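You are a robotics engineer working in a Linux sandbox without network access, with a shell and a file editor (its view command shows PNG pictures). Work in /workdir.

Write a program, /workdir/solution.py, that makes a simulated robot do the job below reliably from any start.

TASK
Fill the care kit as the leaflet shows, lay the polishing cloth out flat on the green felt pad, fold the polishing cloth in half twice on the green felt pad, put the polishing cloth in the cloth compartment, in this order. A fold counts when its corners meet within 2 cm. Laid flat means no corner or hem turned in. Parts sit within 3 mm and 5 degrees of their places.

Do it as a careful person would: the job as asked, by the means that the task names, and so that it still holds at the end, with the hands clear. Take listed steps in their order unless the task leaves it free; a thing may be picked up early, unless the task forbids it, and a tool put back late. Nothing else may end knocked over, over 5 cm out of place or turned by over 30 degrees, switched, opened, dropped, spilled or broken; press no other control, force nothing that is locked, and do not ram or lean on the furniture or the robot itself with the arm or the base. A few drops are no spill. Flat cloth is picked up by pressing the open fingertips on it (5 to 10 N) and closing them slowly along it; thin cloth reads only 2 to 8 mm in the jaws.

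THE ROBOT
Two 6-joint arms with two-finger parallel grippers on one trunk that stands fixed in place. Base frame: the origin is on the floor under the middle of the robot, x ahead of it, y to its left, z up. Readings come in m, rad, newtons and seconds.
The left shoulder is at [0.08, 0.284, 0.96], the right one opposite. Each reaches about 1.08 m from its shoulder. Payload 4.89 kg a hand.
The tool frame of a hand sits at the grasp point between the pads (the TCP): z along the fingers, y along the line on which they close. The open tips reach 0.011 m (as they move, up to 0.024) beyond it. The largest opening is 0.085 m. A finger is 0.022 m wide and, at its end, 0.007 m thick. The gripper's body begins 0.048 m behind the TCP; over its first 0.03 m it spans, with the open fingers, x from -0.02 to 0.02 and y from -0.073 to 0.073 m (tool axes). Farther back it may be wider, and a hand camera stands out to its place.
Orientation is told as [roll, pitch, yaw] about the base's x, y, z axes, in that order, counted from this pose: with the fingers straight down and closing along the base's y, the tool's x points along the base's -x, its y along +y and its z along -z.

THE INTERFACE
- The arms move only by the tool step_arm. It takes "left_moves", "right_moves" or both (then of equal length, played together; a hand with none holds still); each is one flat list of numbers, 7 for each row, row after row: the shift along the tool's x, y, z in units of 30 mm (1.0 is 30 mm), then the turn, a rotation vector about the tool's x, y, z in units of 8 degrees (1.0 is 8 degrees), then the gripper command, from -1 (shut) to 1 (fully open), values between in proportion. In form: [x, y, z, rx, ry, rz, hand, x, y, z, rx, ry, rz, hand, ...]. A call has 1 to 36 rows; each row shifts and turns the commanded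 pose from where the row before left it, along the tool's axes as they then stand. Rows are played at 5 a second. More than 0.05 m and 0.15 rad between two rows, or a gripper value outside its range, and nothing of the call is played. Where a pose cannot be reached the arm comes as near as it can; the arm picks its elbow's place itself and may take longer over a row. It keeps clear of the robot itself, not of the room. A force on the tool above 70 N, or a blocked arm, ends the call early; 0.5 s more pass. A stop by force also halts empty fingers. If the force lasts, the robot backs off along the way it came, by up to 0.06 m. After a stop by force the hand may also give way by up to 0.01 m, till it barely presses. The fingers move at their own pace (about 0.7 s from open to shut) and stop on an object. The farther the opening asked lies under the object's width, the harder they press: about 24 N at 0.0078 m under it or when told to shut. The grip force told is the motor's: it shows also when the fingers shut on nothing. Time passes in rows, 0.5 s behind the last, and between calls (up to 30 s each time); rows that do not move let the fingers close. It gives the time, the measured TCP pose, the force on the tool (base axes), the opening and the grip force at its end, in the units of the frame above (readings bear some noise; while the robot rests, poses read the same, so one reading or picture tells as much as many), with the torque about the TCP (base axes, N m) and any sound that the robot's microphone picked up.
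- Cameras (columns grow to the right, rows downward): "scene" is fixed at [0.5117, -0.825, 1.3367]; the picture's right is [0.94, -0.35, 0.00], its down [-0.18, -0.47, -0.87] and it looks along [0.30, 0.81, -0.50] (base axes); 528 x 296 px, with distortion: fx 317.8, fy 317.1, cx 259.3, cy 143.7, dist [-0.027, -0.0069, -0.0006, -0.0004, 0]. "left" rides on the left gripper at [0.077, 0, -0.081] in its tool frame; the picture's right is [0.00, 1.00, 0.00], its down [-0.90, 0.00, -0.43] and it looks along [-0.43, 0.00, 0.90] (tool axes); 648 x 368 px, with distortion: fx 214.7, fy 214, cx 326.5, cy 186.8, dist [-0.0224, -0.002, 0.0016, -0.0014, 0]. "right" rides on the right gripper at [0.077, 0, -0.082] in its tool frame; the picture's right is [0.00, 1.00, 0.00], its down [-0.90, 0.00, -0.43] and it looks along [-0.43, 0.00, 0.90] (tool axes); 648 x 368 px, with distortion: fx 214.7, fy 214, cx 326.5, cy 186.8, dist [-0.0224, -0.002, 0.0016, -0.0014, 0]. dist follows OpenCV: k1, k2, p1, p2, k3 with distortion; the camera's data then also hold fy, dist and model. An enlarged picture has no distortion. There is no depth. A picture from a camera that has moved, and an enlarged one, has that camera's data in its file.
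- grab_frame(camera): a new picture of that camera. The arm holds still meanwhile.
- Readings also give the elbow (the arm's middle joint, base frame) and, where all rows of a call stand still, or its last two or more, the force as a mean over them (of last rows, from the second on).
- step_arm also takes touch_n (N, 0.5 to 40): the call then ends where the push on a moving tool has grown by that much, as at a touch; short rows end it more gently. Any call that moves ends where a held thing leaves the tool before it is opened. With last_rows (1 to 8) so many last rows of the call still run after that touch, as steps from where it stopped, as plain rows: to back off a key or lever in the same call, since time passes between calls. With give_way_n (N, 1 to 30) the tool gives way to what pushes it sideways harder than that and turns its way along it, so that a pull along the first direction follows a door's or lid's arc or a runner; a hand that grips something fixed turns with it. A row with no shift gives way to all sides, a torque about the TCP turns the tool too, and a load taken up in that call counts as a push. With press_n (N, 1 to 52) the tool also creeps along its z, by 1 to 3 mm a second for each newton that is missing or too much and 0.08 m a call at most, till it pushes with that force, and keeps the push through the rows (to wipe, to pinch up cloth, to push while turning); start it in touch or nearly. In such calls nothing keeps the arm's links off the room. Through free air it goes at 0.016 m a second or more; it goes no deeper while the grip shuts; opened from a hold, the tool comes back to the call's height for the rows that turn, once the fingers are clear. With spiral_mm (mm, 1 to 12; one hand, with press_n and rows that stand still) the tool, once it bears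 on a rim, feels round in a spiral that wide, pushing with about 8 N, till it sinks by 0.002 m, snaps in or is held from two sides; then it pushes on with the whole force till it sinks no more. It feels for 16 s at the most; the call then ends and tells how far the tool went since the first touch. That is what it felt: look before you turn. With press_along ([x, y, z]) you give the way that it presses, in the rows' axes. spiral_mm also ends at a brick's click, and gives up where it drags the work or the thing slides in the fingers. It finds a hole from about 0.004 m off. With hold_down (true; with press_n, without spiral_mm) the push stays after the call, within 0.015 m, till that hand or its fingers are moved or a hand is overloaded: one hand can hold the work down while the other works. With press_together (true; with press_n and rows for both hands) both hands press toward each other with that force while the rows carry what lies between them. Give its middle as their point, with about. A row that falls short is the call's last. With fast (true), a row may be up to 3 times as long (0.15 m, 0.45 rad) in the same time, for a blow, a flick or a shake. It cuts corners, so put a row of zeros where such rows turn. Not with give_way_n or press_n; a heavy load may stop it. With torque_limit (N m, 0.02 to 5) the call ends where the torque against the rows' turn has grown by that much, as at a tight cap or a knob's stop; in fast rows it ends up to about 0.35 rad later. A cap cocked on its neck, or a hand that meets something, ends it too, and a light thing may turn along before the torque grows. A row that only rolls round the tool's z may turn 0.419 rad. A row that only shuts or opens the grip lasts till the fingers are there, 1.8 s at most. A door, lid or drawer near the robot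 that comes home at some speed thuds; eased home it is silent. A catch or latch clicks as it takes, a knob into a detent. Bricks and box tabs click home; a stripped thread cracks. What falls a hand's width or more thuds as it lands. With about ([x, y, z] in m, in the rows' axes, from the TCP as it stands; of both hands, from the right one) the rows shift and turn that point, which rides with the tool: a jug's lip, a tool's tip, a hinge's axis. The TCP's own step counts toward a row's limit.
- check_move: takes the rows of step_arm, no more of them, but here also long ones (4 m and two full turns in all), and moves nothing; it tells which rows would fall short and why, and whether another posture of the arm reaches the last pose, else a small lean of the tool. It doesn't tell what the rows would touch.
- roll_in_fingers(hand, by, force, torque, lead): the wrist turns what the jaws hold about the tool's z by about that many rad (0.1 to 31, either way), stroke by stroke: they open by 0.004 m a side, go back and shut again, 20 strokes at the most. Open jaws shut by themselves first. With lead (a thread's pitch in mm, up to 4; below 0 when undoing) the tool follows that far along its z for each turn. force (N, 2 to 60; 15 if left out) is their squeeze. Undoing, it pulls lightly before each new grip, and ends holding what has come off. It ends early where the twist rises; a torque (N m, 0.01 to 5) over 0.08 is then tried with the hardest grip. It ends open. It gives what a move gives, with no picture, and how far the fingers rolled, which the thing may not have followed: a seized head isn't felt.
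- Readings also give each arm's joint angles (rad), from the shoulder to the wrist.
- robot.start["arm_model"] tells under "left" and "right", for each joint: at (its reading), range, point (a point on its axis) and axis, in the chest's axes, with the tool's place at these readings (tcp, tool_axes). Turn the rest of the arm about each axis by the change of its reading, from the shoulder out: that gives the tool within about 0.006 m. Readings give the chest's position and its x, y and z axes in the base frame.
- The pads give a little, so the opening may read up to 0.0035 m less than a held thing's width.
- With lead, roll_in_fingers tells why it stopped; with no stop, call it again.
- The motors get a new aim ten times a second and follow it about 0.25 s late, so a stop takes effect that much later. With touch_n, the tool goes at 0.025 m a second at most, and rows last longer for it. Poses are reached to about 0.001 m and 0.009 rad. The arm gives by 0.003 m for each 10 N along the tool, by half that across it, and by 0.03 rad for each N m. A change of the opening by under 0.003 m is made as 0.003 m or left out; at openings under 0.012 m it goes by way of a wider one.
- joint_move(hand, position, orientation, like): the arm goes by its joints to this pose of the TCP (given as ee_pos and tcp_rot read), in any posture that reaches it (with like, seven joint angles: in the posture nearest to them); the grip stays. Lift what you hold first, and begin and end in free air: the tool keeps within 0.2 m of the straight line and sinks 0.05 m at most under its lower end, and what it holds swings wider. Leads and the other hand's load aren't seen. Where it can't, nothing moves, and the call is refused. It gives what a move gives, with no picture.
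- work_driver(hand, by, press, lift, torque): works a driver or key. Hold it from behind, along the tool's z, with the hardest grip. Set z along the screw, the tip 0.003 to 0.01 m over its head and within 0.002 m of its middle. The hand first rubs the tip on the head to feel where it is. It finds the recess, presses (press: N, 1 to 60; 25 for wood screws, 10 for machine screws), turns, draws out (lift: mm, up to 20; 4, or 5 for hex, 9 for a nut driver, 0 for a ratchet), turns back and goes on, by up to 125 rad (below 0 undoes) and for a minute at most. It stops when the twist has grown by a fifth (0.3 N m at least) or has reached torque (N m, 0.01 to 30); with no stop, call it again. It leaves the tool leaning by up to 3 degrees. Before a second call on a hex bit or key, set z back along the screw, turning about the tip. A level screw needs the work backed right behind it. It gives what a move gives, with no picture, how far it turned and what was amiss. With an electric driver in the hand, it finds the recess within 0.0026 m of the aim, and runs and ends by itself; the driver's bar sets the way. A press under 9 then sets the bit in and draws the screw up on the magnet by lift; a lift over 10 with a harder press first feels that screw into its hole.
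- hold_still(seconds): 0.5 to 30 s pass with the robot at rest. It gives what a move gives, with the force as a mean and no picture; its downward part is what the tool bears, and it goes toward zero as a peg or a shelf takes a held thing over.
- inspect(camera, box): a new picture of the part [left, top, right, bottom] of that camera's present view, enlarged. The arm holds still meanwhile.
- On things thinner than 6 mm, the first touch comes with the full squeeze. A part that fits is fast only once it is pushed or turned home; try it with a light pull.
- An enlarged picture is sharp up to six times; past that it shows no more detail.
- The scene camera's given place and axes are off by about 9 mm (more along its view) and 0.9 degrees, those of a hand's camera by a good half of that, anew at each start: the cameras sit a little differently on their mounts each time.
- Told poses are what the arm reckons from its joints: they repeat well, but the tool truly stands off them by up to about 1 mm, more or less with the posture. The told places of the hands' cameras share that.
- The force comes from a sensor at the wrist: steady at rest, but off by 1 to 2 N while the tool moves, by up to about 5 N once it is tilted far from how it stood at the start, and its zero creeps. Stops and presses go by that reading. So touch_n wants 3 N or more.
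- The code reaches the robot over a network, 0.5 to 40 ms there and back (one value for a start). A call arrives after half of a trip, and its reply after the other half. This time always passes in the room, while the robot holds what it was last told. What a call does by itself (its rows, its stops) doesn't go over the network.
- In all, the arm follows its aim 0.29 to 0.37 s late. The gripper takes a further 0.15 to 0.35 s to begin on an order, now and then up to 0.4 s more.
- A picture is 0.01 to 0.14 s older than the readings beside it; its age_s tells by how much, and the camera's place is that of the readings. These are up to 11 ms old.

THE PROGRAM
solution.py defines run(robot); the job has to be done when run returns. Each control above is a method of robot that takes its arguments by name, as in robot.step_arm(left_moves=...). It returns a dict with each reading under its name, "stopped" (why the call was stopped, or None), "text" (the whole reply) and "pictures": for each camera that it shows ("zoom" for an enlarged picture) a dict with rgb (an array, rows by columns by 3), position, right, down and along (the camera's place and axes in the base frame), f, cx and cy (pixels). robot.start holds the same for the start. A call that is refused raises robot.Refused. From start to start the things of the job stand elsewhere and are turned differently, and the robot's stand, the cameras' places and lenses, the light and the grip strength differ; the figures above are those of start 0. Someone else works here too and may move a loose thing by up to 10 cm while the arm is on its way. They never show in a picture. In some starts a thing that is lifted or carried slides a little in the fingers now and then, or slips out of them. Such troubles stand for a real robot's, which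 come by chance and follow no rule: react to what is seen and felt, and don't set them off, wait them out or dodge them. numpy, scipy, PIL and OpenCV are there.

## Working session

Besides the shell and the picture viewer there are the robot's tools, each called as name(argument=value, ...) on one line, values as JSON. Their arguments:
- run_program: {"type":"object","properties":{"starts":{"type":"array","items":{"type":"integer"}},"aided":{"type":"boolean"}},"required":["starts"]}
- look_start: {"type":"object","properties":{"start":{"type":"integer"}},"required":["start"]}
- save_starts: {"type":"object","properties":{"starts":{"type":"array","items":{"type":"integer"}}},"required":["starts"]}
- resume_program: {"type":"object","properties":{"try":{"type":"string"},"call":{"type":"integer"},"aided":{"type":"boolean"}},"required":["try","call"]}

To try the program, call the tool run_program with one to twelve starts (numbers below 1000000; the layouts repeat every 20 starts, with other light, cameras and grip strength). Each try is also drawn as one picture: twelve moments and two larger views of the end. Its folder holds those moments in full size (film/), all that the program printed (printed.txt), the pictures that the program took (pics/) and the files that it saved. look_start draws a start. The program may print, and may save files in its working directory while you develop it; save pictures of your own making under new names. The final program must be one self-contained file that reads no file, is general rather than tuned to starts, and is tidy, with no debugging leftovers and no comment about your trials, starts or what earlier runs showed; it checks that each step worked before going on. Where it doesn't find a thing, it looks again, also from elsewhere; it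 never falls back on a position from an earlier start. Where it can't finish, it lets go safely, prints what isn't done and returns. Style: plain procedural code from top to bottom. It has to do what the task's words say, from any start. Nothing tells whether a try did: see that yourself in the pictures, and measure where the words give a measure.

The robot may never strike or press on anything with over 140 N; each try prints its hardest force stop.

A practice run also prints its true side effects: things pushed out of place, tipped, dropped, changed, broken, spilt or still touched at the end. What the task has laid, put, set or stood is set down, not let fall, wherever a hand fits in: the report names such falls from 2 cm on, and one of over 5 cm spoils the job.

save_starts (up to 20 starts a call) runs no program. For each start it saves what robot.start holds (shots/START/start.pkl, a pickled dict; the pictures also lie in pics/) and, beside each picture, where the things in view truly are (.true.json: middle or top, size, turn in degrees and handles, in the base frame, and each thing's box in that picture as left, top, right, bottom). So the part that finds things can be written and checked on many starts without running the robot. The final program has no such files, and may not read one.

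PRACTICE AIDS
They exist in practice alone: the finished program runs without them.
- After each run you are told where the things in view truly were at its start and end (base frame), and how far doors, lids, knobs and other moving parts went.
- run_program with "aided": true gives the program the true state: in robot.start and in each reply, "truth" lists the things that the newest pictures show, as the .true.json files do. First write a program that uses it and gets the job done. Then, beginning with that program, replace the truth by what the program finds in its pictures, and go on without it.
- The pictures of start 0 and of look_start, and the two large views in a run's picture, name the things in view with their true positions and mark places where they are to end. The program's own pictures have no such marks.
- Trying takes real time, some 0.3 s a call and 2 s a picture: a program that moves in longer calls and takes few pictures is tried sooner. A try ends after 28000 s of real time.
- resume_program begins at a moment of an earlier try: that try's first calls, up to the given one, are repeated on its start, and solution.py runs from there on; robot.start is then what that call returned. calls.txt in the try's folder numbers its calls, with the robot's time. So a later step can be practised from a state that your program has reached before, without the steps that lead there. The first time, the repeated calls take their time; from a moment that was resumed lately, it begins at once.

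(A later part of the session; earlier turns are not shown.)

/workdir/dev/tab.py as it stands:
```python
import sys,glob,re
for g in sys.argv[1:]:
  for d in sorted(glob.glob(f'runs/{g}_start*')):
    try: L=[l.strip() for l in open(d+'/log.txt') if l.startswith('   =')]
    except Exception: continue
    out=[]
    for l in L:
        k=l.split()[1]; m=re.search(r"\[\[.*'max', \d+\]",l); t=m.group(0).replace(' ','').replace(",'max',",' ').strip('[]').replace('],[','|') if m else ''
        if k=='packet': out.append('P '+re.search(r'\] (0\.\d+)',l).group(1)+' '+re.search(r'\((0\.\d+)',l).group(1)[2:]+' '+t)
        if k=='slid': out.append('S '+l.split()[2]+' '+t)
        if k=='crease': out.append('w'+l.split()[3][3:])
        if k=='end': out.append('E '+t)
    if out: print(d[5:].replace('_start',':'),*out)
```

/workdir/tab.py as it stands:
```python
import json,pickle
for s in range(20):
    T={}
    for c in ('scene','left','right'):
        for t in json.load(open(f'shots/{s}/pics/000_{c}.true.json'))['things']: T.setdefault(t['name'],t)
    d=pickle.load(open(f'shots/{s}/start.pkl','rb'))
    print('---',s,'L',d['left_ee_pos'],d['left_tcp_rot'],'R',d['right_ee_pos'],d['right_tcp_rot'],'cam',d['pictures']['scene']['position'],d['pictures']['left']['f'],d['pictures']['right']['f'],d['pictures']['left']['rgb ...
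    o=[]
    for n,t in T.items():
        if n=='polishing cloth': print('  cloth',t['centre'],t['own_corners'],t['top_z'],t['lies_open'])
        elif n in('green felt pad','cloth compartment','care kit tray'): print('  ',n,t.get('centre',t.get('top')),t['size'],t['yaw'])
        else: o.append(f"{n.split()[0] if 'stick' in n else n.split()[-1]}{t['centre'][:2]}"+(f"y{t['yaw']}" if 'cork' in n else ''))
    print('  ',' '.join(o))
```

run_program(starts=[350,351,352,354,355,356,357,358,359,360,361,362], aided=true)

```text
start 350: the program ran to its end; ended at 397 s after 193 calls; force stops 0; side effects: none; picture: runs/122_start350/film.png
truly, at the start (base frame, m): cork block middle [0.698, -0.188, 0.755], turned -95.0 degrees; wax tin middle [0.645, -0.095, 0.756], turned -58.0 degrees; wax brush middle [0.684, -0.551, 0.77], turned -96.0 degrees; oil bottle middle [0.675, -0.259, 0.786], turned -121.0 degrees; yellow wax stick middle [0.71, -0.388, 0.771], turned -129.0 degrees; red wax stick middle [0.71, -0.329, 0.771], turned -61.0 degrees; black wax stick middle [0.617, -0.228, 0.771], turned 140.0 degrees; polishing cloth middle [0.843, 0.473, 0.758], its own corners [[0.76, 0.499, 0.742], [0.764, 0.425, 0.755], [0.949, 0.477, 0.741], [0.847, 0.566, 0.741]], 26% lying open; green felt pad top [0.795, 0.115, 0.743], turned -90.0 degrees; cloth compartment top [0.862, -0.2, 0.746], turned -90.0 degrees; care kit tray middle [0.862, -0.27, 0.757], turned -90.0 degrees
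truly, at the end (base frame, m): cork block middle [0.833, -0.338, 0.761], turned -90.0 degrees; wax tin middle [0.92, -0.341, 0.762], turned -58.0 degrees; wax brush middle [0.921, -0.404, 0.776], turned -96.0 degrees; oil bottle middle [0.866, -0.404, 0.792], turned -121.0 degrees; yellow wax stick middle [0.785, -0.384, 0.777], turned -129.0 degrees; red wax stick middle [0.785, -0.421, 0.777], turned -61.0 degrees; black wax stick middle [0.819, -0.402, 0.777], turned 141.0 degrees; polishing cloth middle [0.713, 0.112, 0.743], its own corners [[0.861, 0.196, 0.744], [0.863, 0.163, 0.744], [0.573, 0.163, 0.725], [0.572, 0.196, 0.726]], 55% lying open; green felt pad top [0.795, 0.115, 0.743], turned -90.0 degrees; cloth compartment top [0.862, -0.2, 0.746], turned -90.0 degrees; care kit tray middle [0.862, -0.27, 0.757], turned -90.0 degrees
Stopped, as the second fold is not neat. Not done: fold the cloth twice; put the cloth in its compartment.
= kit 195 probes 1111311 worst 1
= hem False [0.0559, 0.0559]
= hem False [0.0564, 0.0564]
= hem False [0.0559, 0.0559]
= packet False [0.262, 0.166] 0.982 (0.758, [[-2, 33, 0], [-1, 33, 1], [-290, 0, -18], 'max', 33])
397 726

start 351: the program ran to its end; ended at 410 s after 208 calls; force stops 0; side effects: none; picture: runs/122_start351/film.png
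truly, at the start (base frame, m): cork block middle [0.687, -0.068, 0.755], turned -80.0 degrees; wax tin middle [0.674, -0.245, 0.756], turned -44.0 degrees; wax brush middle [0.73, -0.421, 0.77], turned -133.0 degrees; oil bottle middle [0.691, -0.147, 0.786], turned -55.0 degrees; yellow wax stick middle [0.627, -0.153, 0.771], turned -46.0 degrees; red wax stick middle [0.636, -0.349, 0.771], turned -123.0 degrees; black wax stick middle [0.728, -0.326, 0.771], turned -25.0 degrees; polishing cloth middle [0.772, 0.597, 0.755], its own corners [[0.661, 0.58, 0.741], [0.707, 0.512, 0.748], [0.853, 0.634, 0.741], [0.731, 0.681, 0.741]], 33% lying open; green felt pad top [0.795, 0.215, 0.743], turned -90.0 degrees; cloth compartment top [0.862, -0.1, 0.746], turned -90.0 degrees; care kit tray middle [0.862, -0.17, 0.757], turned -90.0 degrees
truly, at the end (base frame, m): cork block middle [0.832, -0.239, 0.761], turned -90.0 degrees; wax tin middle [0.92, -0.24, 0.762], turned -45.0 degrees; wax brush middle [0.921, -0.304, 0.776], turned -133.0 degrees; oil bottle middle [0.867, -0.305, 0.792], turned -55.0 degrees; yellow wax stick middle [0.786, -0.282, 0.777], turned -46.0 degrees; red wax stick middle [0.786, -0.32, 0.777], turned -123.0 degrees; black wax stick middle [0.819, -0.301, 0.777], turned -25.0 degrees; polishing cloth middle [0.867, -0.096, 0.749], its own corners [[0.791, -0.028, 0.748], [0.793, -0.031, 0.75], [0.804, -0.024, 0.747], [0.795, -0.03, 0.747]], 27% lying open; green felt pad top [0.795, 0.215, 0.743], turned -90.0 degrees; cloth compartment top [0.862, -0.1, 0.746], turned -90.0 degrees; care kit tray middle [0.862, -0.17, 0.757], turned -90.0 degrees
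The job is done.
= kit 203 probes 1131131 worst 1
! #138 t=256.0 draw_onto_pad/drag l q=[0.9139,   w=0.0017 stopped in row 27 (left hand): the force on the tool changed
= end True [[-2, 3, -2], [-9, -6, 0], [8, 2, -2], 'max', 14]
410 946

start 352: the program ran to its end; ended at 394 s after 196 calls; force stops 0; side effects: none; picture: runs/122_start352/film.png
truly, at the start (base frame, m): cork block middle [0.693, -0.183, 0.755], turned -90.0 degrees; wax tin middle [0.608, -0.107, 0.756], turned 171.0 degrees; wax brush middle [0.687, -0.263, 0.77], turned -115.0 degrees; oil bottle middle [0.705, -0.106, 0.786], turned -70.0 degrees; yellow wax stick middle [0.617, -0.214, 0.771], turned -132.0 degrees; red wax stick middle [0.688, -0.433, 0.771], turned 63.0 degrees; black wax stick middle [0.63, -0.259, 0.771], turned 6.0 degrees; polishing cloth middle [0.754, 0.422, 0.755], its own corners [[0.666, 0.444, 0.741], [0.669, 0.364, 0.75], [0.848, 0.44, 0.741], [0.768, 0.529, 0.741]], 28% lying open; green felt pad top [0.795, 0.115, 0.743], turned -90.0 degrees; cloth compartment top [0.862, -0.2, 0.746], turned -90.0 degrees; care kit tray middle [0.862, -0.27, 0.757], turned -90.0 degrees
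truly, at the end (base frame, m): cork block middle [0.832, -0.339, 0.761], turned -89.0 degrees; wax tin middle [0.919, -0.342, 0.762], turned 170.0 degrees; wax brush middle [0.922, -0.406, 0.776], turned -115.0 degrees; oil bottle middle [0.865, -0.405, 0.792], turned -71.0 degrees; yellow wax stick middle [0.786, -0.384, 0.777], turned -106.0 degrees; red wax stick middle [0.786, -0.421, 0.777], turned 63.0 degrees; black wax stick middle [0.82, -0.403, 0.777], turned 6.0 degrees; polishing cloth middle [0.872, -0.204, 0.75], its own corners [[0.792, -0.129, 0.747], [0.802, -0.164, 0.758], [0.83, -0.125, 0.747], [0.795, -0.14, 0.747]], 27% lying open; green felt pad top [0.795, 0.115, 0.743], turned -90.0 degrees; cloth compartment top [0.862, -0.2, 0.746], turned -90.0 degrees; care kit tray middle [0.862, -0.27, 0.757], turned -90.0 degrees
The job is done.
= kit 182 probes 1111111 worst 2
= end True [[-10, 35, -11], [-35, -15, 0], [16, 14, -6], 'max', 49]
394 826

start 354: the program ran to its end; ended at 410 s after 217 calls; force stops 0; side effects: none; picture: runs/122_start354/film.png
truly, at the start (base frame, m): cork block middle [0.66, -0.125, 0.755], turned 68.0 degrees; wax tin middle [0.701, -0.293, 0.756], turned 47.0 degrees; wax brush middle [0.713, -0.377, 0.77], turned -84.0 degrees; oil bottle middle [0.769, -0.482, 0.786], turned -110.0 degrees; yellow wax stick middle [0.635, -0.289, 0.771], turned 92.0 degrees; red wax stick middle [0.773, -0.532, 0.771], turned 103.0 degrees; black wax stick middle [0.706, -0.501, 0.771], turned 132.0 degrees; polishing cloth middle [0.752, 0.403, 0.755], its own corners [[0.633, 0.423, 0.743], [0.657, 0.356, 0.751], [0.837, 0.411, 0.741], [0.787, 0.506, 0.745]], 30% lying open; green felt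 pad top [0.795, 0.115, 0.743], turned -90.0 degrees; cloth compartment top [0.862, -0.2, 0.746], turned -90.0 degrees; care kit tray middle [0.862, -0.27, 0.757], turned -90.0 degrees
truly, at the end (base frame, m): cork block middle [0.832, -0.338, 0.761], turned 90.0 degrees; wax tin middle [0.92, -0.34, 0.762], turned 51.0 degrees; wax brush middle [0.921, -0.405, 0.776], turned -80.0 degrees; oil bottle middle [0.866, -0.405, 0.792], turned -111.0 degrees; yellow wax stick middle [0.786, -0.383, 0.777], turned 92.0 degrees; red wax stick middle [0.785, -0.42, 0.777], turned 103.0 degrees; black wax stick middle [0.819, -0.403, 0.777], turned 132.0 degrees; polishing cloth middle [0.869, -0.199, 0.749], its own corners [[0.794, -0.129, 0.748], [0.797, -0.134, 0.75], [0.806, -0.127, 0.747], [0.799, -0.132, 0.747]], 26% lying open; green felt pad top [0.795, 0.115, 0.743], turned -90.0 degrees; cloth compartment top [0.862, -0.2, 0.746], turned -90.0 degrees; care kit tray middle [0.862, -0.27, 0.757], turned -90.0 degrees
The job is done.
! #29 t=43.4 carry_part/<genexpr> r q=[0.7012,   w=0.0352 stopped in row 3 (right hand): the held thing left the tool;
! lying wax tin [0.694, -0.286, 0.739, 2.476] 0.31 [0.703, -0.293, 0.756]
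! lying wax tin [0.695, -0.284, 0.739, 2.349] 0.29 [0.703, -0.293, 0.756]
! held cork block [0.2, -0.5, -4.7]
= kit 204 probes 1111111 worst 1
= end True [[-3, 5, -2], [-7, -5, 0], [7, 2, -2], 'max', 12]
410 863

start 355: the program ran to its end; ended at 266 s after 139 calls; force stops 0; side effects: none; picture: runs/122_start355/film.png
truly, at the start (base frame, m): cork block middle [0.685, -0.12, 0.755], turned -87.0 degrees; wax tin middle [0.633, -0.262, 0.756], turned -30.0 degrees; wax brush middle [0.681, -0.558, 0.77], turned 113.0 degrees; oil bottle middle [0.696, -0.446, 0.786], turned 168.0 degrees; yellow wax stick middle [0.628, -0.41, 0.771], turned -110.0 degrees; red wax stick middle [0.714, -0.305, 0.771], turned 64.0 degrees; black wax stick middle [0.717, -0.364, 0.771], turned -68.0 degrees; polishing cloth middle [0.865, 0.424, 0.757], its own corners [[0.784, 0.492, 0.742], [0.759, 0.416, 0.75], [0.956, 0.38, 0.741], [0.958, 0.495, 0.741]], 29% lying open; green felt pad top [0.795, 0.115, 0.743], turned -90.0 degrees; cloth compartment top [0.862, -0.2, 0.746], turned -90.0 degrees; care kit tray middle [0.862, -0.27, 0.757], turned -90.0 degrees
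truly, at the end (base frame, m): cork block middle [0.832, -0.338, 0.761], turned -90.0 degrees; wax tin middle [0.92, -0.34, 0.762], turned -31.0 degrees; wax brush middle [0.921, -0.405, 0.776], turned 113.0 degrees; oil bottle middle [0.865, -0.405, 0.792], turned 167.0 degrees; yellow wax stick middle [0.785, -0.382, 0.777], turned -111.0 degrees; red wax stick middle [0.785, -0.421, 0.777], turned 64.0 degrees; black wax stick middle [0.819, -0.402, 0.777], turned -68.0 degrees; polishing cloth middle [0.727, 0.12, 0.755], its own corners [[0.74, 0.16, 0.746], [0.749, 0.111, 0.792], [0.806, 0.142, 0.744], [0.675, 0.216, 0.744]], 21% lying open; green felt pad top [0.795, 0.115, 0.743], turned -90.0 degrees; cloth compartment top [0.862, -0.199, 0.746], turned -90.0 degrees; care kit tray middle [0.862, -0.269, 0.757], turned -90.0 degrees
Stopped, as the cloth does not lie flat. Not done: lay the cloth out flat; fold the cloth twice; put the cloth in its compartment.
= kit 176 probes 1111111 worst 2
= flat False draws 1 strokes 1 ((1.056, 0.22), [81, 147, 226, 285, 288, 349])
266 562

start 356: the program ran to its end; ended at 455 s after 234 calls; force stops 0; side effects: none; picture: runs/122_start356/film.png
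truly, at the start (base frame, m): cork block middle [0.695, -0.23, 0.755], turned -97.0 degrees; wax tin middle [0.709, -0.096, 0.756], turned -87.0 degrees; wax brush middle [0.7, -0.333, 0.77], turned 81.0 degrees; oil bottle middle [0.651, -0.428, 0.786], turned 133.0 degrees; yellow wax stick middle [0.61, -0.147, 0.771], turned -110.0 degrees; red wax stick middle [0.636, -0.313, 0.771], turned 164.0 degrees; black wax stick middle [0.688, -0.171, 0.771], turned 1.0 degrees; polishing cloth middle [0.785, 0.488, 0.756], its own corners [[0.712, 0.532, 0.748], [0.69, 0.456, 0.749], [0.881, 0.455, 0.741], [0.826, 0.576, 0.744]], 31% lying open; green felt pad top [0.795, 0.115, 0.743], turned -90.0 degrees; cloth compartment top [0.862, -0.2, 0.746], turned -90.0 degrees
truly, at the end (base frame, m): cork block middle [0.833, -0.337, 0.761], turned -90.0 degrees; wax tin middle [0.92, -0.338, 0.762], turned -87.0 degrees; wax brush middle [0.921, -0.402, 0.776], turned 80.0 degrees; oil bottle middle [0.865, -0.402, 0.792], turned 132.0 degrees; yellow wax stick middle [0.786, -0.381, 0.777], turned -110.0 degrees; red wax stick middle [0.785, -0.418, 0.777], turned 165.0 degrees; black wax stick middle [0.818, -0.4, 0.777], turned 1.0 degrees; polishing cloth middle [0.881, -0.203, 0.749], its own corners [[0.801, -0.132, 0.747], [0.803, -0.136, 0.751], [0.822, -0.144, 0.747], [0.801, -0.153, 0.747]], 27% lying open; green felt pad top [0.795, 0.115, 0.743], turned -90.0 degrees; cloth compartment top [0.862, -0.198, 0.746], turned -90.0 degrees; care kit tray middle [0.862, -0.268, 0.757], turned -90.0 degrees
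The job is done.
= kit 180 probes 1111112 worst 2
= pinch False [0.0296, 0.0301]
! #196 t=371.9 work_jaws/follow_hem l q=[0.5849  w=0.0024 stopped in row 9 (right hand): the held thing left the tool;
! #196 t=371.9 work_jaws/follow_hem r q=[0.5862  w=0.0019 stopped in row 9 (right hand): the held thing left the tool;
= end True [[-2, 4, -4], [-21, -9, 0], [10, -14, -2], 'max', 24]
455 998

start 357: the program ran to its end; ended at 401 s after 204 calls; force stops 0; side effects: none; picture: runs/122_start357/film.png
truly, at the start (base frame, m): cork block middle [0.655, -0.197, 0.755], turned -14.0 degrees; wax tin middle [0.714, -0.103, 0.756], turned -92.0 degrees; wax brush middle [0.707, -0.319, 0.77], turned -62.0 degrees; oil bottle middle [0.804, -0.503, 0.786], turned -67.0 degrees; yellow wax stick middle [0.721, -0.475, 0.771], turned 27.0 degrees; red wax stick middle [0.723, -0.231, 0.771], turned 25.0 degrees; black wax stick middle [0.733, -0.437, 0.771], turned 5.0 degrees; polishing cloth middle [0.811, 0.411, 0.756], its own corners [[0.724, 0.419, 0.741], [0.728, 0.344, 0.75], [0.901, 0.428, 0.741], [0.826, 0.523, 0.741]], 31% lying open; green felt pad top [0.795, 0.115, 0.743], turned -90.0 degrees; cloth compartment top [0.862, -0.2, 0.746], turned -90.0 degrees; care kit tray middle [0.862, -0.27, 0.757], turned -90.0 degrees
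truly, at the end (base frame, m): cork block middle [0.832, -0.337, 0.761], turned -90.0 degrees; wax tin middle [0.919, -0.338, 0.762], turned -93.0 degrees; wax brush middle [0.922, -0.403, 0.776], turned -62.0 degrees; oil bottle middle [0.865, -0.402, 0.792], turned -67.0 degrees; yellow wax stick middle [0.784, -0.381, 0.777], turned 2.0 degrees; red wax stick middle [0.784, -0.418, 0.777], turned 25.0 degrees; black wax stick middle [0.819, -0.399, 0.777], turned 5.0 degrees; polishing cloth middle [0.868, -0.198, 0.749], its own corners [[0.794, -0.127, 0.747], [0.796, -0.134, 0.751], [0.807, -0.126, 0.747], [0.798, -0.13, 0.747]], 27% lying open; green felt pad top [0.795, 0.115, 0.743], turned -90.0 degrees; cloth compartment top [0.862, -0.198, 0.746], turned -90.0 degrees; care kit tray middle [0.862, -0.268, 0.757], turned -90.0 degrees
The job is done.
= kit 187 probes 1111311 worst 2
= end True [[-2, 7, -4], [-9, -4, 0], [8, 2, -2], 'max', 14]
401 883

start 358: the program ran to its end; ended at 455 s after 229 calls; force stops 0; side effects: none; picture: runs/122_start358/film.png
truly, at the start (base frame, m): cork block middle [0.702, -0.263, 0.755], turned -163.0 degrees; wax tin middle [0.687, -0.129, 0.756], turned 29.0 degrees; wax brush middle [0.638, -0.415, 0.77], turned -61.0 degrees; oil bottle middle [0.71, -0.354, 0.786], turned -90.0 degrees; yellow wax stick middle [0.76, -0.484, 0.771], turned -54.0 degrees; red wax stick middle [0.637, -0.269, 0.771], turned 52.0 degrees; black wax stick middle [0.757, -0.537, 0.771], turned 143.0 degrees; polishing cloth middle [0.854, 0.445, 0.755], its own corners [[0.746, 0.434, 0.741], [0.779, 0.367, 0.75], [0.933, 0.49, 0.741], [0.857, 0.543, 0.741]], 28% lying open; green felt pad top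 [0.795, 0.115, 0.743], turned -90.0 degrees; cloth compartment top [0.862, -0.2, 0.746], turned -90.0 degrees; care kit tray middle [0.862, -0.27, 0.757], turned -90.0 degrees
truly, at the end (base frame, m): cork block middle [0.832, -0.336, 0.761], turned -91.0 degrees; wax tin middle [0.92, -0.337, 0.762], turned 28.0 degrees; wax brush middle [0.922, -0.402, 0.776], turned -60.0 degrees; oil bottle middle [0.866, -0.403, 0.792], turned -90.0 degrees; yellow wax stick middle [0.785, -0.38, 0.777], turned -79.0 degrees; red wax stick middle [0.785, -0.418, 0.777], turned 52.0 degrees; black wax stick middle [0.818, -0.399, 0.777], turned 143.0 degrees; polishing cloth middle [0.864, -0.194, 0.749], its own corners [[0.791, -0.123, 0.749], [0.794, -0.127, 0.751], [0.802, -0.123, 0.747], [0.794, -0.123, 0.747]], 26% lying open; green felt pad top [0.795, 0.115, 0.743], turned -90.0 degrees; cloth compartment top [0.862, -0.197, 0.746], turned -90.0 degrees; care kit tray middle [0.862, -0.267, 0.757], turned -90.0 degrees
The job is done.
= kit 186 probes 1111111 worst 1
= pinch False [0.0302, 0.0299]
= end True [[-3, 4, -2], [-8, 0, 0], [6, 2, -3], 'max', 11]
456 1029

start 359: the program ran to its end; ended at 428 s after 225 calls; force stops 0; side effects: none; picture: runs/122_start359/film.png
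truly, at the start (base frame, m): cork block middle [0.748, -0.152, 0.755], turned -114.0 degrees; wax tin middle [0.676, -0.061, 0.756], turned -94.0 degrees; wax brush middle [0.672, -0.253, 0.77], turned 28.0 degrees; oil bottle middle [0.756, -0.291, 0.786], turned 53.0 degrees; yellow wax stick middle [0.814, -0.483, 0.771], turned 130.0 degrees; red wax stick middle [0.735, -0.043, 0.771], turned 24.0 degrees; black wax stick middle [0.811, -0.436, 0.771], turned -11.0 degrees; polishing cloth middle [0.932, 0.45, 0.757], its own corners [[0.825, 0.445, 0.742], [0.858, 0.377, 0.748], [1.022, 0.483, 0.741], [0.915, 0.553, 0.741]], 28% lying open; green felt pad top [0.845, 0.165, 0.743], turned -90.0 degrees; cloth compartment top [0.912, -0.15, 0.746], turned -90.0 degrees; care kit tray middle [0.912, -0.22, 0.757], turned -90.0 degrees
truly, at the end (base frame, m): cork block middle [0.883, -0.288, 0.761], turned -91.0 degrees; wax tin middle [0.97, -0.291, 0.762], turned -94.0 degrees; wax brush middle [0.972, -0.357, 0.776], turned 27.0 degrees; oil bottle middle [0.915, -0.356, 0.792], turned 53.0 degrees; yellow wax stick middle [0.835, -0.333, 0.777], turned 129.0 degrees; red wax stick middle [0.835, -0.371, 0.777], turned 24.0 degrees; black wax stick middle [0.868, -0.353, 0.777], turned -11.0 degrees; polishing cloth middle [0.917, -0.143, 0.749], its own corners [[0.845, -0.068, 0.747], [0.845, -0.075, 0.751], [0.857, -0.069, 0.747], [0.848, -0.073, 0.747]], 26% lying open; green felt pad top [0.845, 0.165, 0.743], turned -90.0 degrees; cloth compartment top [0.912, -0.15, 0.746], turned -90.0 degrees; care kit tray middle [0.912, -0.22, 0.757], turned -90.0 degrees
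The job is done.
! sight_tray [0.9122, -0.2234, 0.7386, -0.0058]
= kit 208 probes 1111111 worst 2
= end True [[0, 7, -4], [-9, -4, 0], [8, 0, -2], 'max', 14]
428 946

start 360: the program ran to its end; ended at 397 s after 202 calls; force stops 0; side effects: none; picture: runs/122_start360/film.png
truly, at the start (base frame, m): cork block middle [0.742, -0.123, 0.755], turned 178.0 degrees; wax tin middle [0.687, -0.008, 0.756], turned -85.0 degrees; wax brush middle [0.757, -0.22, 0.77], turned -63.0 degrees; oil bottle middle [0.757, -0.307, 0.786], turned -105.0 degrees; yellow wax stick middle [0.7, -0.277, 0.771], turned -88.0 degrees; red wax stick middle [0.686, -0.15, 0.771], turned 168.0 degrees; black wax stick middle [0.776, -0.425, 0.771], turned 149.0 degrees; polishing cloth middle [0.948, 0.533, 0.757], its own corners [[0.846, 0.575, 0.741], [0.845, 0.498, 0.75], [1.034, 0.529, 0.741], [0.968, 0.628, 0.742]], 30% lying open; green felt pad top [0.845, 0.215, 0.743], turned -90.0 degrees; cloth compartment top [0.912, -0.1, 0.746], turned -90.0 degrees; care kit tray middle [0.912, -0.17, 0.757], turned -90.0 degrees
truly, at the end (base frame, m): cork block middle [0.881, -0.236, 0.761], turned -91.0 degrees; wax tin middle [0.971, -0.238, 0.762], turned -85.0 degrees; wax brush middle [0.97, -0.303, 0.776], turned -64.0 degrees; oil bottle middle [0.914, -0.302, 0.792], turned -105.0 degrees; yellow wax stick middle [0.835, -0.279, 0.777], turned -89.0 degrees; red wax stick middle [0.834, -0.317, 0.777], turned 168.0 degrees; black wax stick middle [0.868, -0.298, 0.777], turned 148.0 degrees; polishing cloth middle [0.914, -0.095, 0.749], its own corners [[0.838, -0.027, 0.749], [0.84, -0.031, 0.751], [0.848, -0.024, 0.747], [0.842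, -0.031, 0.747]], 26% lying open; green felt pad top [0.845, 0.215, 0.743], turned -90.0 degrees; cloth compartment top [0.913, -0.097, 0.746], turned -91.0 degrees; care kit tray middle [0.912, -0.167, 0.757], turned -91.0 degrees
The job is done.
= kit 190 probes 1311111 worst 2
= end True [[-2, 4, -2], [-6, -7, 0], [6, 2, -3], 'max', 11]
397 839

start 361: the program ran to its end; ended at 406 s after 211 calls; force stops 0; side effects: none; picture: runs/122_start361/film.png
truly, at the start (base frame, m): cork block middle [0.743, -0.076, 0.755], turned -88.0 degrees; wax tin middle [0.747, -0.001, 0.756], turned 93.0 degrees; wax brush middle [0.668, -0.162, 0.77], turned -174.0 degrees; oil bottle middle [0.734, -0.317, 0.786], turned 154.0 degrees; yellow wax stick middle [0.839, -0.391, 0.771], turned 150.0 degrees; red wax stick middle [0.675, -0.275, 0.771], turned -86.0 degrees; black wax stick middle [0.673, -0.094, 0.771], turned -63.0 degrees; polishing cloth middle [0.89, 0.503, 0.758], its own corners [[0.814, 0.563, 0.756], [0.79, 0.495, 0.749], [0.984, 0.458, 0.741], [0.955, 0.592, 0.741]], 27% lying open; green felt pad top [0.845, 0.215, 0.743], turned -90.0 degrees; cloth compartment top [0.912, -0.1, 0.746], turned -90.0 degrees; care kit tray middle [0.912, -0.17, 0.757], turned -90.0 degrees
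truly, at the end (base frame, m): cork block middle [0.883, -0.236, 0.761], turned -90.0 degrees; wax tin middle [0.97, -0.237, 0.762], turned 83.0 degrees; wax brush middle [0.972, -0.303, 0.776], turned -173.0 degrees; oil bottle middle [0.916, -0.303, 0.792], turned 153.0 degrees; yellow wax stick middle [0.836, -0.279, 0.777], turned 150.0 degrees; red wax stick middle [0.835, -0.318, 0.777], turned -86.0 degrees; black wax stick middle [0.868, -0.299, 0.777], turned -59.0 degrees; polishing cloth middle [0.918, -0.096, 0.749], its own corners [[0.846, -0.023, 0.747], [0.844, -0.035, 0.75], [0.858, -0.023, 0.747], [0.851, -0.025, 0.747]], 27% lying open; green felt pad top [0.845, 0.215, 0.743], turned -90.0 degrees; cloth compartment top [0.913, -0.097, 0.746], turned -90.0 degrees; care kit tray middle [0.912, -0.167, 0.757], turned -90.0 degrees
The job is done.
! sight_tray [0.9109, -0.1704, 0.7394, 0.0051]
= kit 204 probes 1111111 worst 1
= end True [[2, 12, -3], [-7, -2, 0], [10, 5, -2], 'max', 19]
406 853

start 362: the program ran to its end; ended at 388 s after 205 calls; force stops 0; side effects: none; picture: runs/122_start362/film.png
truly, at the start (base frame, m): cork block middle [0.752, -0.131, 0.755], turned -90.0 degrees; wax tin middle [0.757, -0.05, 0.756], turned -58.0 degrees; wax brush middle [0.75, -0.31, 0.77], turned 153.0 degrees; oil bottle middle [0.671, -0.068, 0.786], turned -131.0 degrees; yellow wax stick middle [0.691, -0.425, 0.771], turned 44.0 degrees; red wax stick middle [0.731, -0.386, 0.771], turned -48.0 degrees; black wax stick middle [0.677, -0.156, 0.771], turned 173.0 degrees; polishing cloth middle [0.911, 0.526, 0.759], its own corners [[0.82, 0.546, 0.746], [0.835, 0.468, 0.756], [0.999, 0.542, 0.741], [0.944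, 0.636, 0.741]], 26% lying open; green felt pad top [0.845, 0.165, 0.743], turned -90.0 degrees; cloth compartment top [0.912, -0.15, 0.746], turned -90.0 degrees
truly, at the end (base frame, m): cork block middle [0.882, -0.286, 0.761], turned -90.0 degrees; wax tin middle [0.97, -0.288, 0.762], turned -68.0 degrees; wax brush middle [0.972, -0.353, 0.776], turned 152.0 degrees; oil bottle middle [0.915, -0.352, 0.792], turned -132.0 degrees; yellow wax stick middle [0.835, -0.329, 0.777], turned 44.0 degrees; red wax stick middle [0.834, -0.367, 0.777], turned -48.0 degrees; black wax stick middle [0.868, -0.348, 0.777], turned 170.0 degrees; polishing cloth middle [0.919, -0.144, 0.749], its own corners [[0.846, -0.069, 0.747], [0.845, -0.084, 0.75], [0.859, -0.07, 0.747], [0.85, -0.076, 0.747]], 26% lying open; green felt pad top [0.845, 0.165, 0.743], turned -90.0 degrees; cloth compartment top [0.913, -0.148, 0.746], turned -90.0 degrees; care kit tray middle [0.912, -0.218, 0.757], turned -90.0 degrees
The job is done.
= kit 183 probes 1311111 worst 3
= end True [[1, 15, -3], [-9, -6, 0], [9, 4, -2], 'max', 20]
388 858
```

```bash
cd /workdir; python3 dev/tab.py 122 | cut -c1-170; grep -h "   drawn" runs/122*/log.txt | cut -c10- | tr '\n' ' '
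```

```text
122:350 P 0.982 758 -2,33,0|-1,33,1|-290,0,-18] 33
122:351 P 0.972 755 -3,3,1|4,-1,0|-2,2,2] 7 S 0.012 -4,4,1|6,-2,0|-3,1,2] 9 w032 E -2,3,-2|-9,-6,0|8,2,-2] 14
122:352 P 0.934 769 3,41,1|13,0,-1|-8,14,2] 41 S 0.015 5,41,1|29,-11,0|-14,19,2] 52 w027 E -10,35,-11|-35,-15,0|16,14,-6] 49
122:354 P 0.955 754 -1,7,0|3,-3,0|1,4,2] 9 S 0.015 -1,7,0|6,-5,-1|-2,3,2] 11 w027 E -3,5,-2|-7,-5,0|7,2,-2] 12
122:356 P 0.956 761 2,4,1|4,8,-15|2,-5,9] 19 S 0.013 2,4,3|11,2,-13|-4,-4,9] 19 w04 E -2,4,-4|-21,-9,0|10,-14,-2] 24
122:357 P 0.95 757 0,8,1|8,-4,-1|-3,5,2] 13 S 0.012 0,8,1|8,-3,-1|-3,4,2] 13 w028 E -2,7,-4|-9,-4,0|8,2,-2] 14
122:358 P 0.968 756 1,4,1|4,4,0|0,-2,2] 7 S 0.012 1,3,1|6,3,-1|0,-1,2] 7 w029 E -3,4,-2|-8,0,0|6,2,-3] 11
122:359 P 0.944 756 1,5,1|0,0,-1|-2,-2,4] 7 S 0.008 0,5,1|5,-1,0|-4,-2,4] 8 S 0.017 1,5,1|7,-2,0|-4,-2,4] 9 w035 E 0,7,-4|-9,-4,0|8,0,-2] 14
122:360 P 0.953 761 -3,8,0|1,-3,-1|0,0,2] 9 S 0.009 -3,8,0|5,-5,-1|-2,2,2] 10 w04 E -2,4,-2|-6,-7,0|6,2,-3] 11
122:361 P 0.947 759 -2,10,0|4,-1,-1|-2,2,4] 10 S 0.013 -2,11,0|7,-1,0|-2,2,3] 11 w028 E 2,12,-3|-7,-2,0|10,5,-2] 19
122:362 P 0.923 762 -1,12,1|0,1,-1|0,-2,2] 12 S 0.014 -1,12,1|8,-4,-1|-4,0,2] 12 w032 E 1,15,-3|-9,-6,0|9,4,-2] 20
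[-0.21, 0.186, 0.609] [0.001, 0.294, 0.802] [-0.2, 0.179, 0.664] [-0.005, 0.283, 0.787] [-0.201, 0.18, 0.647] [0.002, 0.283, 0.766] [-0.203, 0.175, 0.678] [0.0, 0.286, 0.781] [-0.205, 0.179, 0.656] [-0.003, 0.279, 0.742] [-0.2, 0.194, 0.682] [0.001, 0.289, 0.8] [-0.202, 0.191, 0.69] [0.001, 0.288, 0.743] [-0.198, 0.181, 0.649] [0.001, 0.288, 0.749] [-0.203, 0.177, 0.676] [0.002, 0.287, 0.708] [-0.2, 0.182, 0.69] [-0.003, 0.285, 0.762] [-0.205, 0.184, 0.649] [-0.002, 0.285, 0.758] [-0.203, 0.181, 0.666] [0.002, 0.285, 0.661] 
```

```bash
cd /workdir; for s in 350 352 362 361 351; do echo == $s; grep -A14 "= flat" runs/122_start$s/log.txt | grep -v "PIC\|cloth (" | cut -c1-150 | sed 's/pinch_middles\///;s/stopped in row.*/T/' | head -11; grep "= strip" runs/122_start$s/log.txt | head -1 | cut -c1-150;  grep -B3 "= flat" runs/122_start$s/log.txt | grep "cloth (\|corners" | cut -c1-170; done; echo; tail -22 runs/122_start355/log.txt | cut -c1-200
```

```text
== 350
   = flat True draws 1 strokes 3 ((0.752, 0.98), [290, 291, 296, 297, 415, 416])
#152 t=283.9 pinch l q=[0.8857, 0.0817, 0.7528, -0.009, -0.002, -0.003] F=[0.4, 0.7, 1.3] w=0.0411  
#152 t=283.9 pinch r q=[0.6244, 0.0927, 0.7536, -0.0211, 0.0979, -0.0041] F=[0.1, 0.0, 0.0] w=0.0411  
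#153 t=285.4 pinch l q=[0.8854, 0.0823, 0.7435, -0.009, -0.0, -0.002] F=[-0.8, 0.5, 2.5] w=0.0417 T
#154 t=287.0 pinch r q=[0.624, 0.0922, 0.7438, -0.0211, 0.0999, -0.0041] F=[0.2, -0.1, 1.2] w=0.0411 T
#155 t=296.6 pinch l q=[0.8855, 0.0829, 0.7451, -0.009, 0.003, -0.0] F=[0.4, 2.3, 8.9] w=0.0041  
#155 t=296.6 pinch r q=[0.6242, 0.0928, 0.7451, -0.0248, 0.106, 0.0004] F=[0.6, 1.0, 8.8] w=0.0015  
#156 t=298.6 pinch l q=[0.8841, 0.0818, 0.7602, -0.009, -0.002, -0.002] F=[0.0, -0.2, 0.6] w=0.002  
#156 t=298.6 pinch r q=[0.6235, 0.0918, 0.7605, -0.0249, 0.094, 0.0007] F=[0.0, -0.2, -0.5] w=0.0015  
   = pinch True [0.002, 0.0015]
#157 t=302.6 fold_once/carry l q=[0.8841, 0.2262, 0.9123, 0.028, -0.0019, -0.0021] F=[-0.1, 0.1, 1.1] w=0.002  
   = strip True [0.269, 0.165] 0.987 (0.761, [[-2, 34, 0], [1, 34, 0], [-292, -1, -18], 'max', 34])
   cloth ([[0.922, 0.245, 0.744], [0.909, -0.045, 0.752], [0.618, -0.037, 0.744], [0.626, 0.26, 0.744]], 0.752, 0.98) [290, 291, 296, 297, 415, 416]
   corners [[0.901, 0.228], [0.61, 0.241], [0.603, -0.056], [0.898, -0.063]] blunt 0.012 area 0.999
== 352
   = flat True draws 1 strokes 3 ((0.752, 0.99), [290, 291, 295, 296, 412, 416])
#145 t=270.1 pinch l q=[0.9341, 0.0985, 0.7535, -0.0501, 0.0937, -0.0077] F=[0.0, 0.6, 0.4] w=0.0416  
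#145 t=270.1 pinch r q=[0.6714, 0.116, 0.7534, -0.0512, 0.1007, -0.0092] F=[-0.6, -0.8, 0.8] w=0.0416  
#146 t=271.7 pinch l q=[0.9341, 0.0997, 0.7445, -0.0511, 0.0858, -0.0064] F=[-0.3, 0.4, 1.1] w=0.0416 T
#147 t=273.2 pinch r q=[0.6723, 0.1158, 0.7446, -0.0511, 0.1008, -0.0071] F=[0.3, -1.5, 0.5] w=0.0413 T
#148 t=282.5 pinch l q=[0.9334, 0.0995, 0.746, -0.0489, 0.09, -0.0024] F=[0.0, 1.7, 7.7] w=0.0019  
#148 t=282.5 pinch r q=[0.6723, 0.1157, 0.7458, -0.0611, 0.1047, -0.0084] F=[-0.6, -3.0, 9.6] w=0.0057  
#149 t=284.4 pinch l q=[0.9334, 0.0996, 0.7614, -0.0579, 0.091, -0.0033] F=[-0.4, 0.3, -1.0] w=0.0019  
#149 t=284.4 pinch r q=[0.6721, 0.1156, 0.7612, -0.0527, 0.0962, 0.0019] F=[-0.2, -0.6, 0.3] w=0.0019  
   = pinch True [0.0019, 0.0019]
#150 t=288.0 fold_once/carry l q=[0.9009, 0.2263, 0.912, 0.0067, 0.091, -0.0064] F=[0.0, 0.3, 0.0] w=0.0019  
   = strip True [0.28, 0.155] 0.923 (0.767, [[4, 38, 0], [-8, 1, -2], [-289, 14, -8], 'max', 38])
   cloth ([[0.956, 0.246, 0.744], [0.936, -0.043, 0.746], [0.645, -0.031, 0.744], [0.661, 0.264, 0.745]], 0.752, 0.99) [290, 291, 295, 296, 412, 416]
   corners [[0.954, 0.245], [0.663, 0.263], [0.647, -0.028], [0.939, -0.04]] blunt 0.013 area 0.976
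== 362
   = flat True draws 1 strokes 3 ((0.752, 0.98), [288, 294, 295, 295, 412, 416])
#153 t=275.1 pinch l q=[0.9888, 0.1491, 0.7545, -0.0675, 0.2367, -0.0121] F=[0.9, 0.3, 0.1] w=0.0405  
#153 t=275.1 pinch r q=[0.7285, 0.1661, 0.7525, -0.0751, 0.0976, -0.0093] F=[-0.2, -0.5, -0.3] w=0.0405  
#154 t=276.6 pinch l q=[0.9904, 0.1474, 0.7464, -0.0673, 0.2369, -0.0101] F=[1.3, 1.0, 0.8] w=0.0405 T
#155 t=278.2 pinch r q=[0.7276, 0.1668, 0.7442, -0.066, 0.0957, -0.0073] F=[0.6, -1.4, 1.3] w=0.0405 T
#156 t=282.1 pinch l q=[0.9911, 0.1484, 0.7475, -0.0635, 0.2423, -0.0193] F=[-0.1, 0.6, 8.0] w=0.002  
#156 t=282.1 pinch r q=[0.7288, 0.1683, 0.7456, -0.066, 0.1078, -0.0071] F=[1.3, 0.4, 8.2] w=0.002  
#157 t=284.3 pinch l q=[0.9906, 0.1465, 0.7633, -0.0626, 0.2357, -0.0118] F=[1.2, 0.2, 0.0] w=0.002  
#157 t=284.3 pinch r q=[0.7269, 0.1656, 0.7609, -0.075, 0.0957, -0.0072] F=[0.5, -0.3, -0.6] w=0.002  
   = pinch True [0.002, 0.002]
#158 t=287.6 fold_once/carry l q=[0.9522, 0.226, 0.9123, 0.0079, 0.2411, -0.0148] F=[0.9, 0.2, -0.2] w=0.002  
   = strip True [0.274, 0.151] 0.952 (0.764, [[-3, 9, 1], [-5, 2, 7], [-294, -6, -12], 'max', 10])
   cloth ([[1.012, 0.293, 0.744], [0.99, 0.006, 0.747], [0.696, 0.022, 0.744], [0.718, 0.316, 0.744]], 0.752, 0.98) [288, 294, 295, 295, 412, 416]
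   corners [[1.01, 0.293], [0.721, 0.314], [0.701, 0.024], [0.992, 0.007]] blunt 0.013 area 0.977
== 361
   = flat True draws 1 strokes 3 ((0.751, 0.99), [290, 293, 294, 295, 414, 415])
#160 t=293.2 pinch l q=[0.9869, 0.1992, 0.7534, -0.0936, 0.1776, -0.0127] F=[0.0, 0.5, 0.5] w=0.0412  
#160 t=293.2 pinch r q=[0.7258, 0.2231, 0.7528, -0.0961, 0.1003, -0.0117] F=[-0.4, 0.2, 0.1] w=0.0412  
#161 t=294.8 pinch l q=[0.9873, 0.1995, 0.7455, -0.0958, 0.1794, -0.0153] F=[-0.1, 0.7, 0.8] w=0.0409 T
#162 t=296.3 pinch r q=[0.7253, 0.2239, 0.7454, -0.096, 0.1005, -0.0097] F=[-0.3, 0.1, 0.4] w=0.0412 T
#163 t=300.1 pinch l q=[0.9872, 0.1982, 0.7471, -0.0942, 0.184, -0.0194] F=[-0.9, 0.2, 8.5] w=0.0017  
#163 t=300.1 pinch r q=[0.725, 0.2248, 0.7468, -0.0957, 0.1, -0.0046] F=[1.2, 2.1, 6.8] w=0.002  
#164 t=302.3 pinch l q=[0.9863, 0.1982, 0.7626, -0.0938, 0.1754, -0.0145] F=[-0.3, 0.7, -0.6] w=0.0017  
#164 t=302.3 pinch r q=[0.7254, 0.2227, 0.7622, -0.0942, 0.0972, -0.0132] F=[0.1, 0.1, -1.0] w=0.002  
   = pinch True [0.0017, 0.002]
#165 t=305.2 fold_once/carry l q=[0.9512, 0.238, 0.9121, -0.0042, 0.1759, -0.0146] F=[0.0, 0.4, -0.4] w=0.0017  
   = strip True [0.273, 0.153] 0.944 (0.759, [[-4, 9, 5], [-4, 3, 4], [-292, -1, -18], 'max', 11])
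   cloth ([[1.013, 0.341, 0.748], [0.984, 0.052, 0.744], [0.692, 0.078, 0.744], [0.721, 0.372, 0.744]], 0.751, 0.99) [290, 293, 294, 295, 414, 415]
   corners [[1.012, 0.343], [0.722, 0.371], [0.694, 0.08], [0.984, 0.055]] blunt 0.013 area 0.987
== 351
   = flat True draws 1 strokes 3 ((0.755, 0.98), [290, 291, 295, 296, 413, 416])
#159 t=295.7 pinch l q=[0.9365, 0.2028, 0.7531, -0.037, -0.0001, -0.002] F=[0.6, 0.0, -0.4] w=0.0412  
#159 t=295.7 pinch r q=[0.6761, 0.2175, 0.753, -0.0401, 0.0958, -0.0058] F=[0.1, -0.4, 0.2] w=0.0412  
#160 t=297.3 pinch l q=[0.9366, 0.2016, 0.7437, -0.045, -0.0001, -0.002] F=[-0.4, 0.2, 1.3] w=0.0412 T
#161 t=298.9 pinch r q=[0.6767, 0.217, 0.7445, -0.0401, 0.0958, -0.0058] F=[0.2, -0.3, 1.9] w=0.0412 T
#162 t=303.5 pinch l q=[0.9372, 0.2012, 0.7456, -0.04, 0.005, -0.0002] F=[0.4, -0.7, 6.9] w=0.002  
#162 t=303.5 pinch r q=[0.6778, 0.2181, 0.7461, -0.0466, 0.1122, 0.0017] F=[0.3, 0.5, 7.8] w=0.002  
#163 t=304.8 pinch l q=[0.9358, 0.2019, 0.7603, -0.04, -0.0071, -0.0017] F=[0.4, 0.1, -0.9] w=0.002  
#163 t=304.8 pinch r q=[0.6763, 0.2165, 0.7608, -0.0472, 0.0937, -0.0084] F=[0.0, -0.5, -0.3] w=0.002  
   = pinch True [0.002, 0.002]
#164 t=307.8 fold_once/carry l q=[0.8998, 0.2364, 0.9119, 0.012, -0.005, -0.0021] F=[0.3, -0.2, -0.5] w=0.002  
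   = strip True [0.274, 0.152] 0.971 (0.755, [[-3, 5, 1], [-4, -1, 6], [-294, -3, -10], 'max', 7])
   cloth ([[0.959, 0.348, 0.744], [0.94, 0.059, 0.755], [0.649, 0.071, 0.744], [0.664, 0.366, 0.744]], 0.755, 0.98) [290, 291, 295, 296, 413, 416]
   corners [[0.957, 0.347], [0.666, 0.364], [0.653, 0.073], [0.945, 0.059]] blunt 0.013 area 0.984

#123 t=219.9 draw_onto_pad/drag l q=[0.9036, 0.1231, 0.7593, -1.8114, 0.074, 0.2609] F=[-0.3, 0.4, 0.5] w=0.0016  
#124 t=227.0 draw_onto_pad/drag l q=[0.915, -0.0012, 0.7546, -2.1531, 0.2187, 0.0029] F=[0.3, 0.4, 2.7] w=0.0016  
#125 PIC 030_drawn_cloth right
   cloth ([[0.938, 0.259, 0.744], [0.919, 0.007, 0.765], [0.648, -0.002, 0.744], [0.648, 0.276, 0.744]], 0.773, 0.92) [254, 272, 278, 290, 382, 390]
   drawn [-0.003, 0.279, 0.742]
#126 t=231.2 spread_cloth/lay_corner_down l q=[0.9355, -0.0215, 0.8288, -2.1512, 0.3294, -0.0484] F=[0.1, 0.9, 0.5] w=0.0317  
#127 t=235.9 lay_corner_down/stroke l q=[0.905, 0.0082, 0.7578, -0.0049, 0.1588, -0.087] F=[1.2, 0.0, 0.9] w=0.0016  
#128 t=237.2 lay_corner_down/stroke l q=[0.9054, 0.0083, 0.7521, -0.0048, 0.1568, -0.087] F=[0.3, 0.2, 1.0] w=0.0016 stopped in row 4 (left hand): the force on the tool changed by as much as was asked
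#129 t=238.6 lay_corner_down/stroke l q=[0.9149, -0.0021, 0.7512, 0.0025, 0.1634, -0.0779] F=[0.4, 0.7, 1.7] w=0.0016  
#130 t=240.0 lay_corner_down/stroke l q=[0.9168, -0.0023, 0.8499, -0.0004, 0.1903, -0.0979] F=[0.4, 0.8, 0.4] w=0.0016  
#131 t=242.0 smoothed_corners/look_down l q=[0.7952, 0.1156, 1.0393, -0.005, 0.005, -0.003] F=[0.0, 0.6, -0.3] w=0.0016  
#132 PIC 031_look_down left
   cloth ([[0.808, 0.161, 0.772], [0.795, 0.115, 1.056], [0.871, 0.111, 0.781], [0.675, 0.217, 0.744]], 1.056, 0.22) [81, 147, 226, 285, 288, 349]
STATE flat 132
   = flat False draws 1 strokes 1 ((1.056, 0.22), [81, 147, 226, 285, 288, 349])
#133 t=243.4 leave l q=[0.7347, 0.1145, 1.0386, -0.005, 0.007, -0.004] F=[0.4, 0.3, -1.0] w=0.0016  
#134 t=251.2 leave l q=[0.7354, 0.1141, 0.8624, -0.005, 0.007, -0.004] F=[0.9, -0.2, 0.0] w=0.0016  
#135 t=256.1 leave l q=[0.7357, 0.1143, 0.7603, -0.005, 0.007, -0.004] F=[0.5, 0.1, 0.3] w=0.0016  
#136 t=257.7 let_go/set_grip l q=[0.7357, 0.1145, 0.7598, -0.005, 0.0, 0.003] F=[0.8, -0.1, -0.3] w=0.0216  
#137 t=259.2 leave/let_go l q=[0.7354, 0.1144, 0.8546, -0.005, 0.0, 0.002] F=[0.2, 0.3, -0.1] w=0.0216  
#138 t=262.9 leave/park l q=[0.5924, 0.4752, 0.9883, 0.003, 0.002, -0.002] F=[0.5, 0.5, 0.2] w=0.0216  
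#139 t=266.2 leave/park r q=[0.5931, -0.384, 0.9883, 0.004, -0.002, 0.002] F=[0.5, 0.5, -0.5] w=0.0  
```

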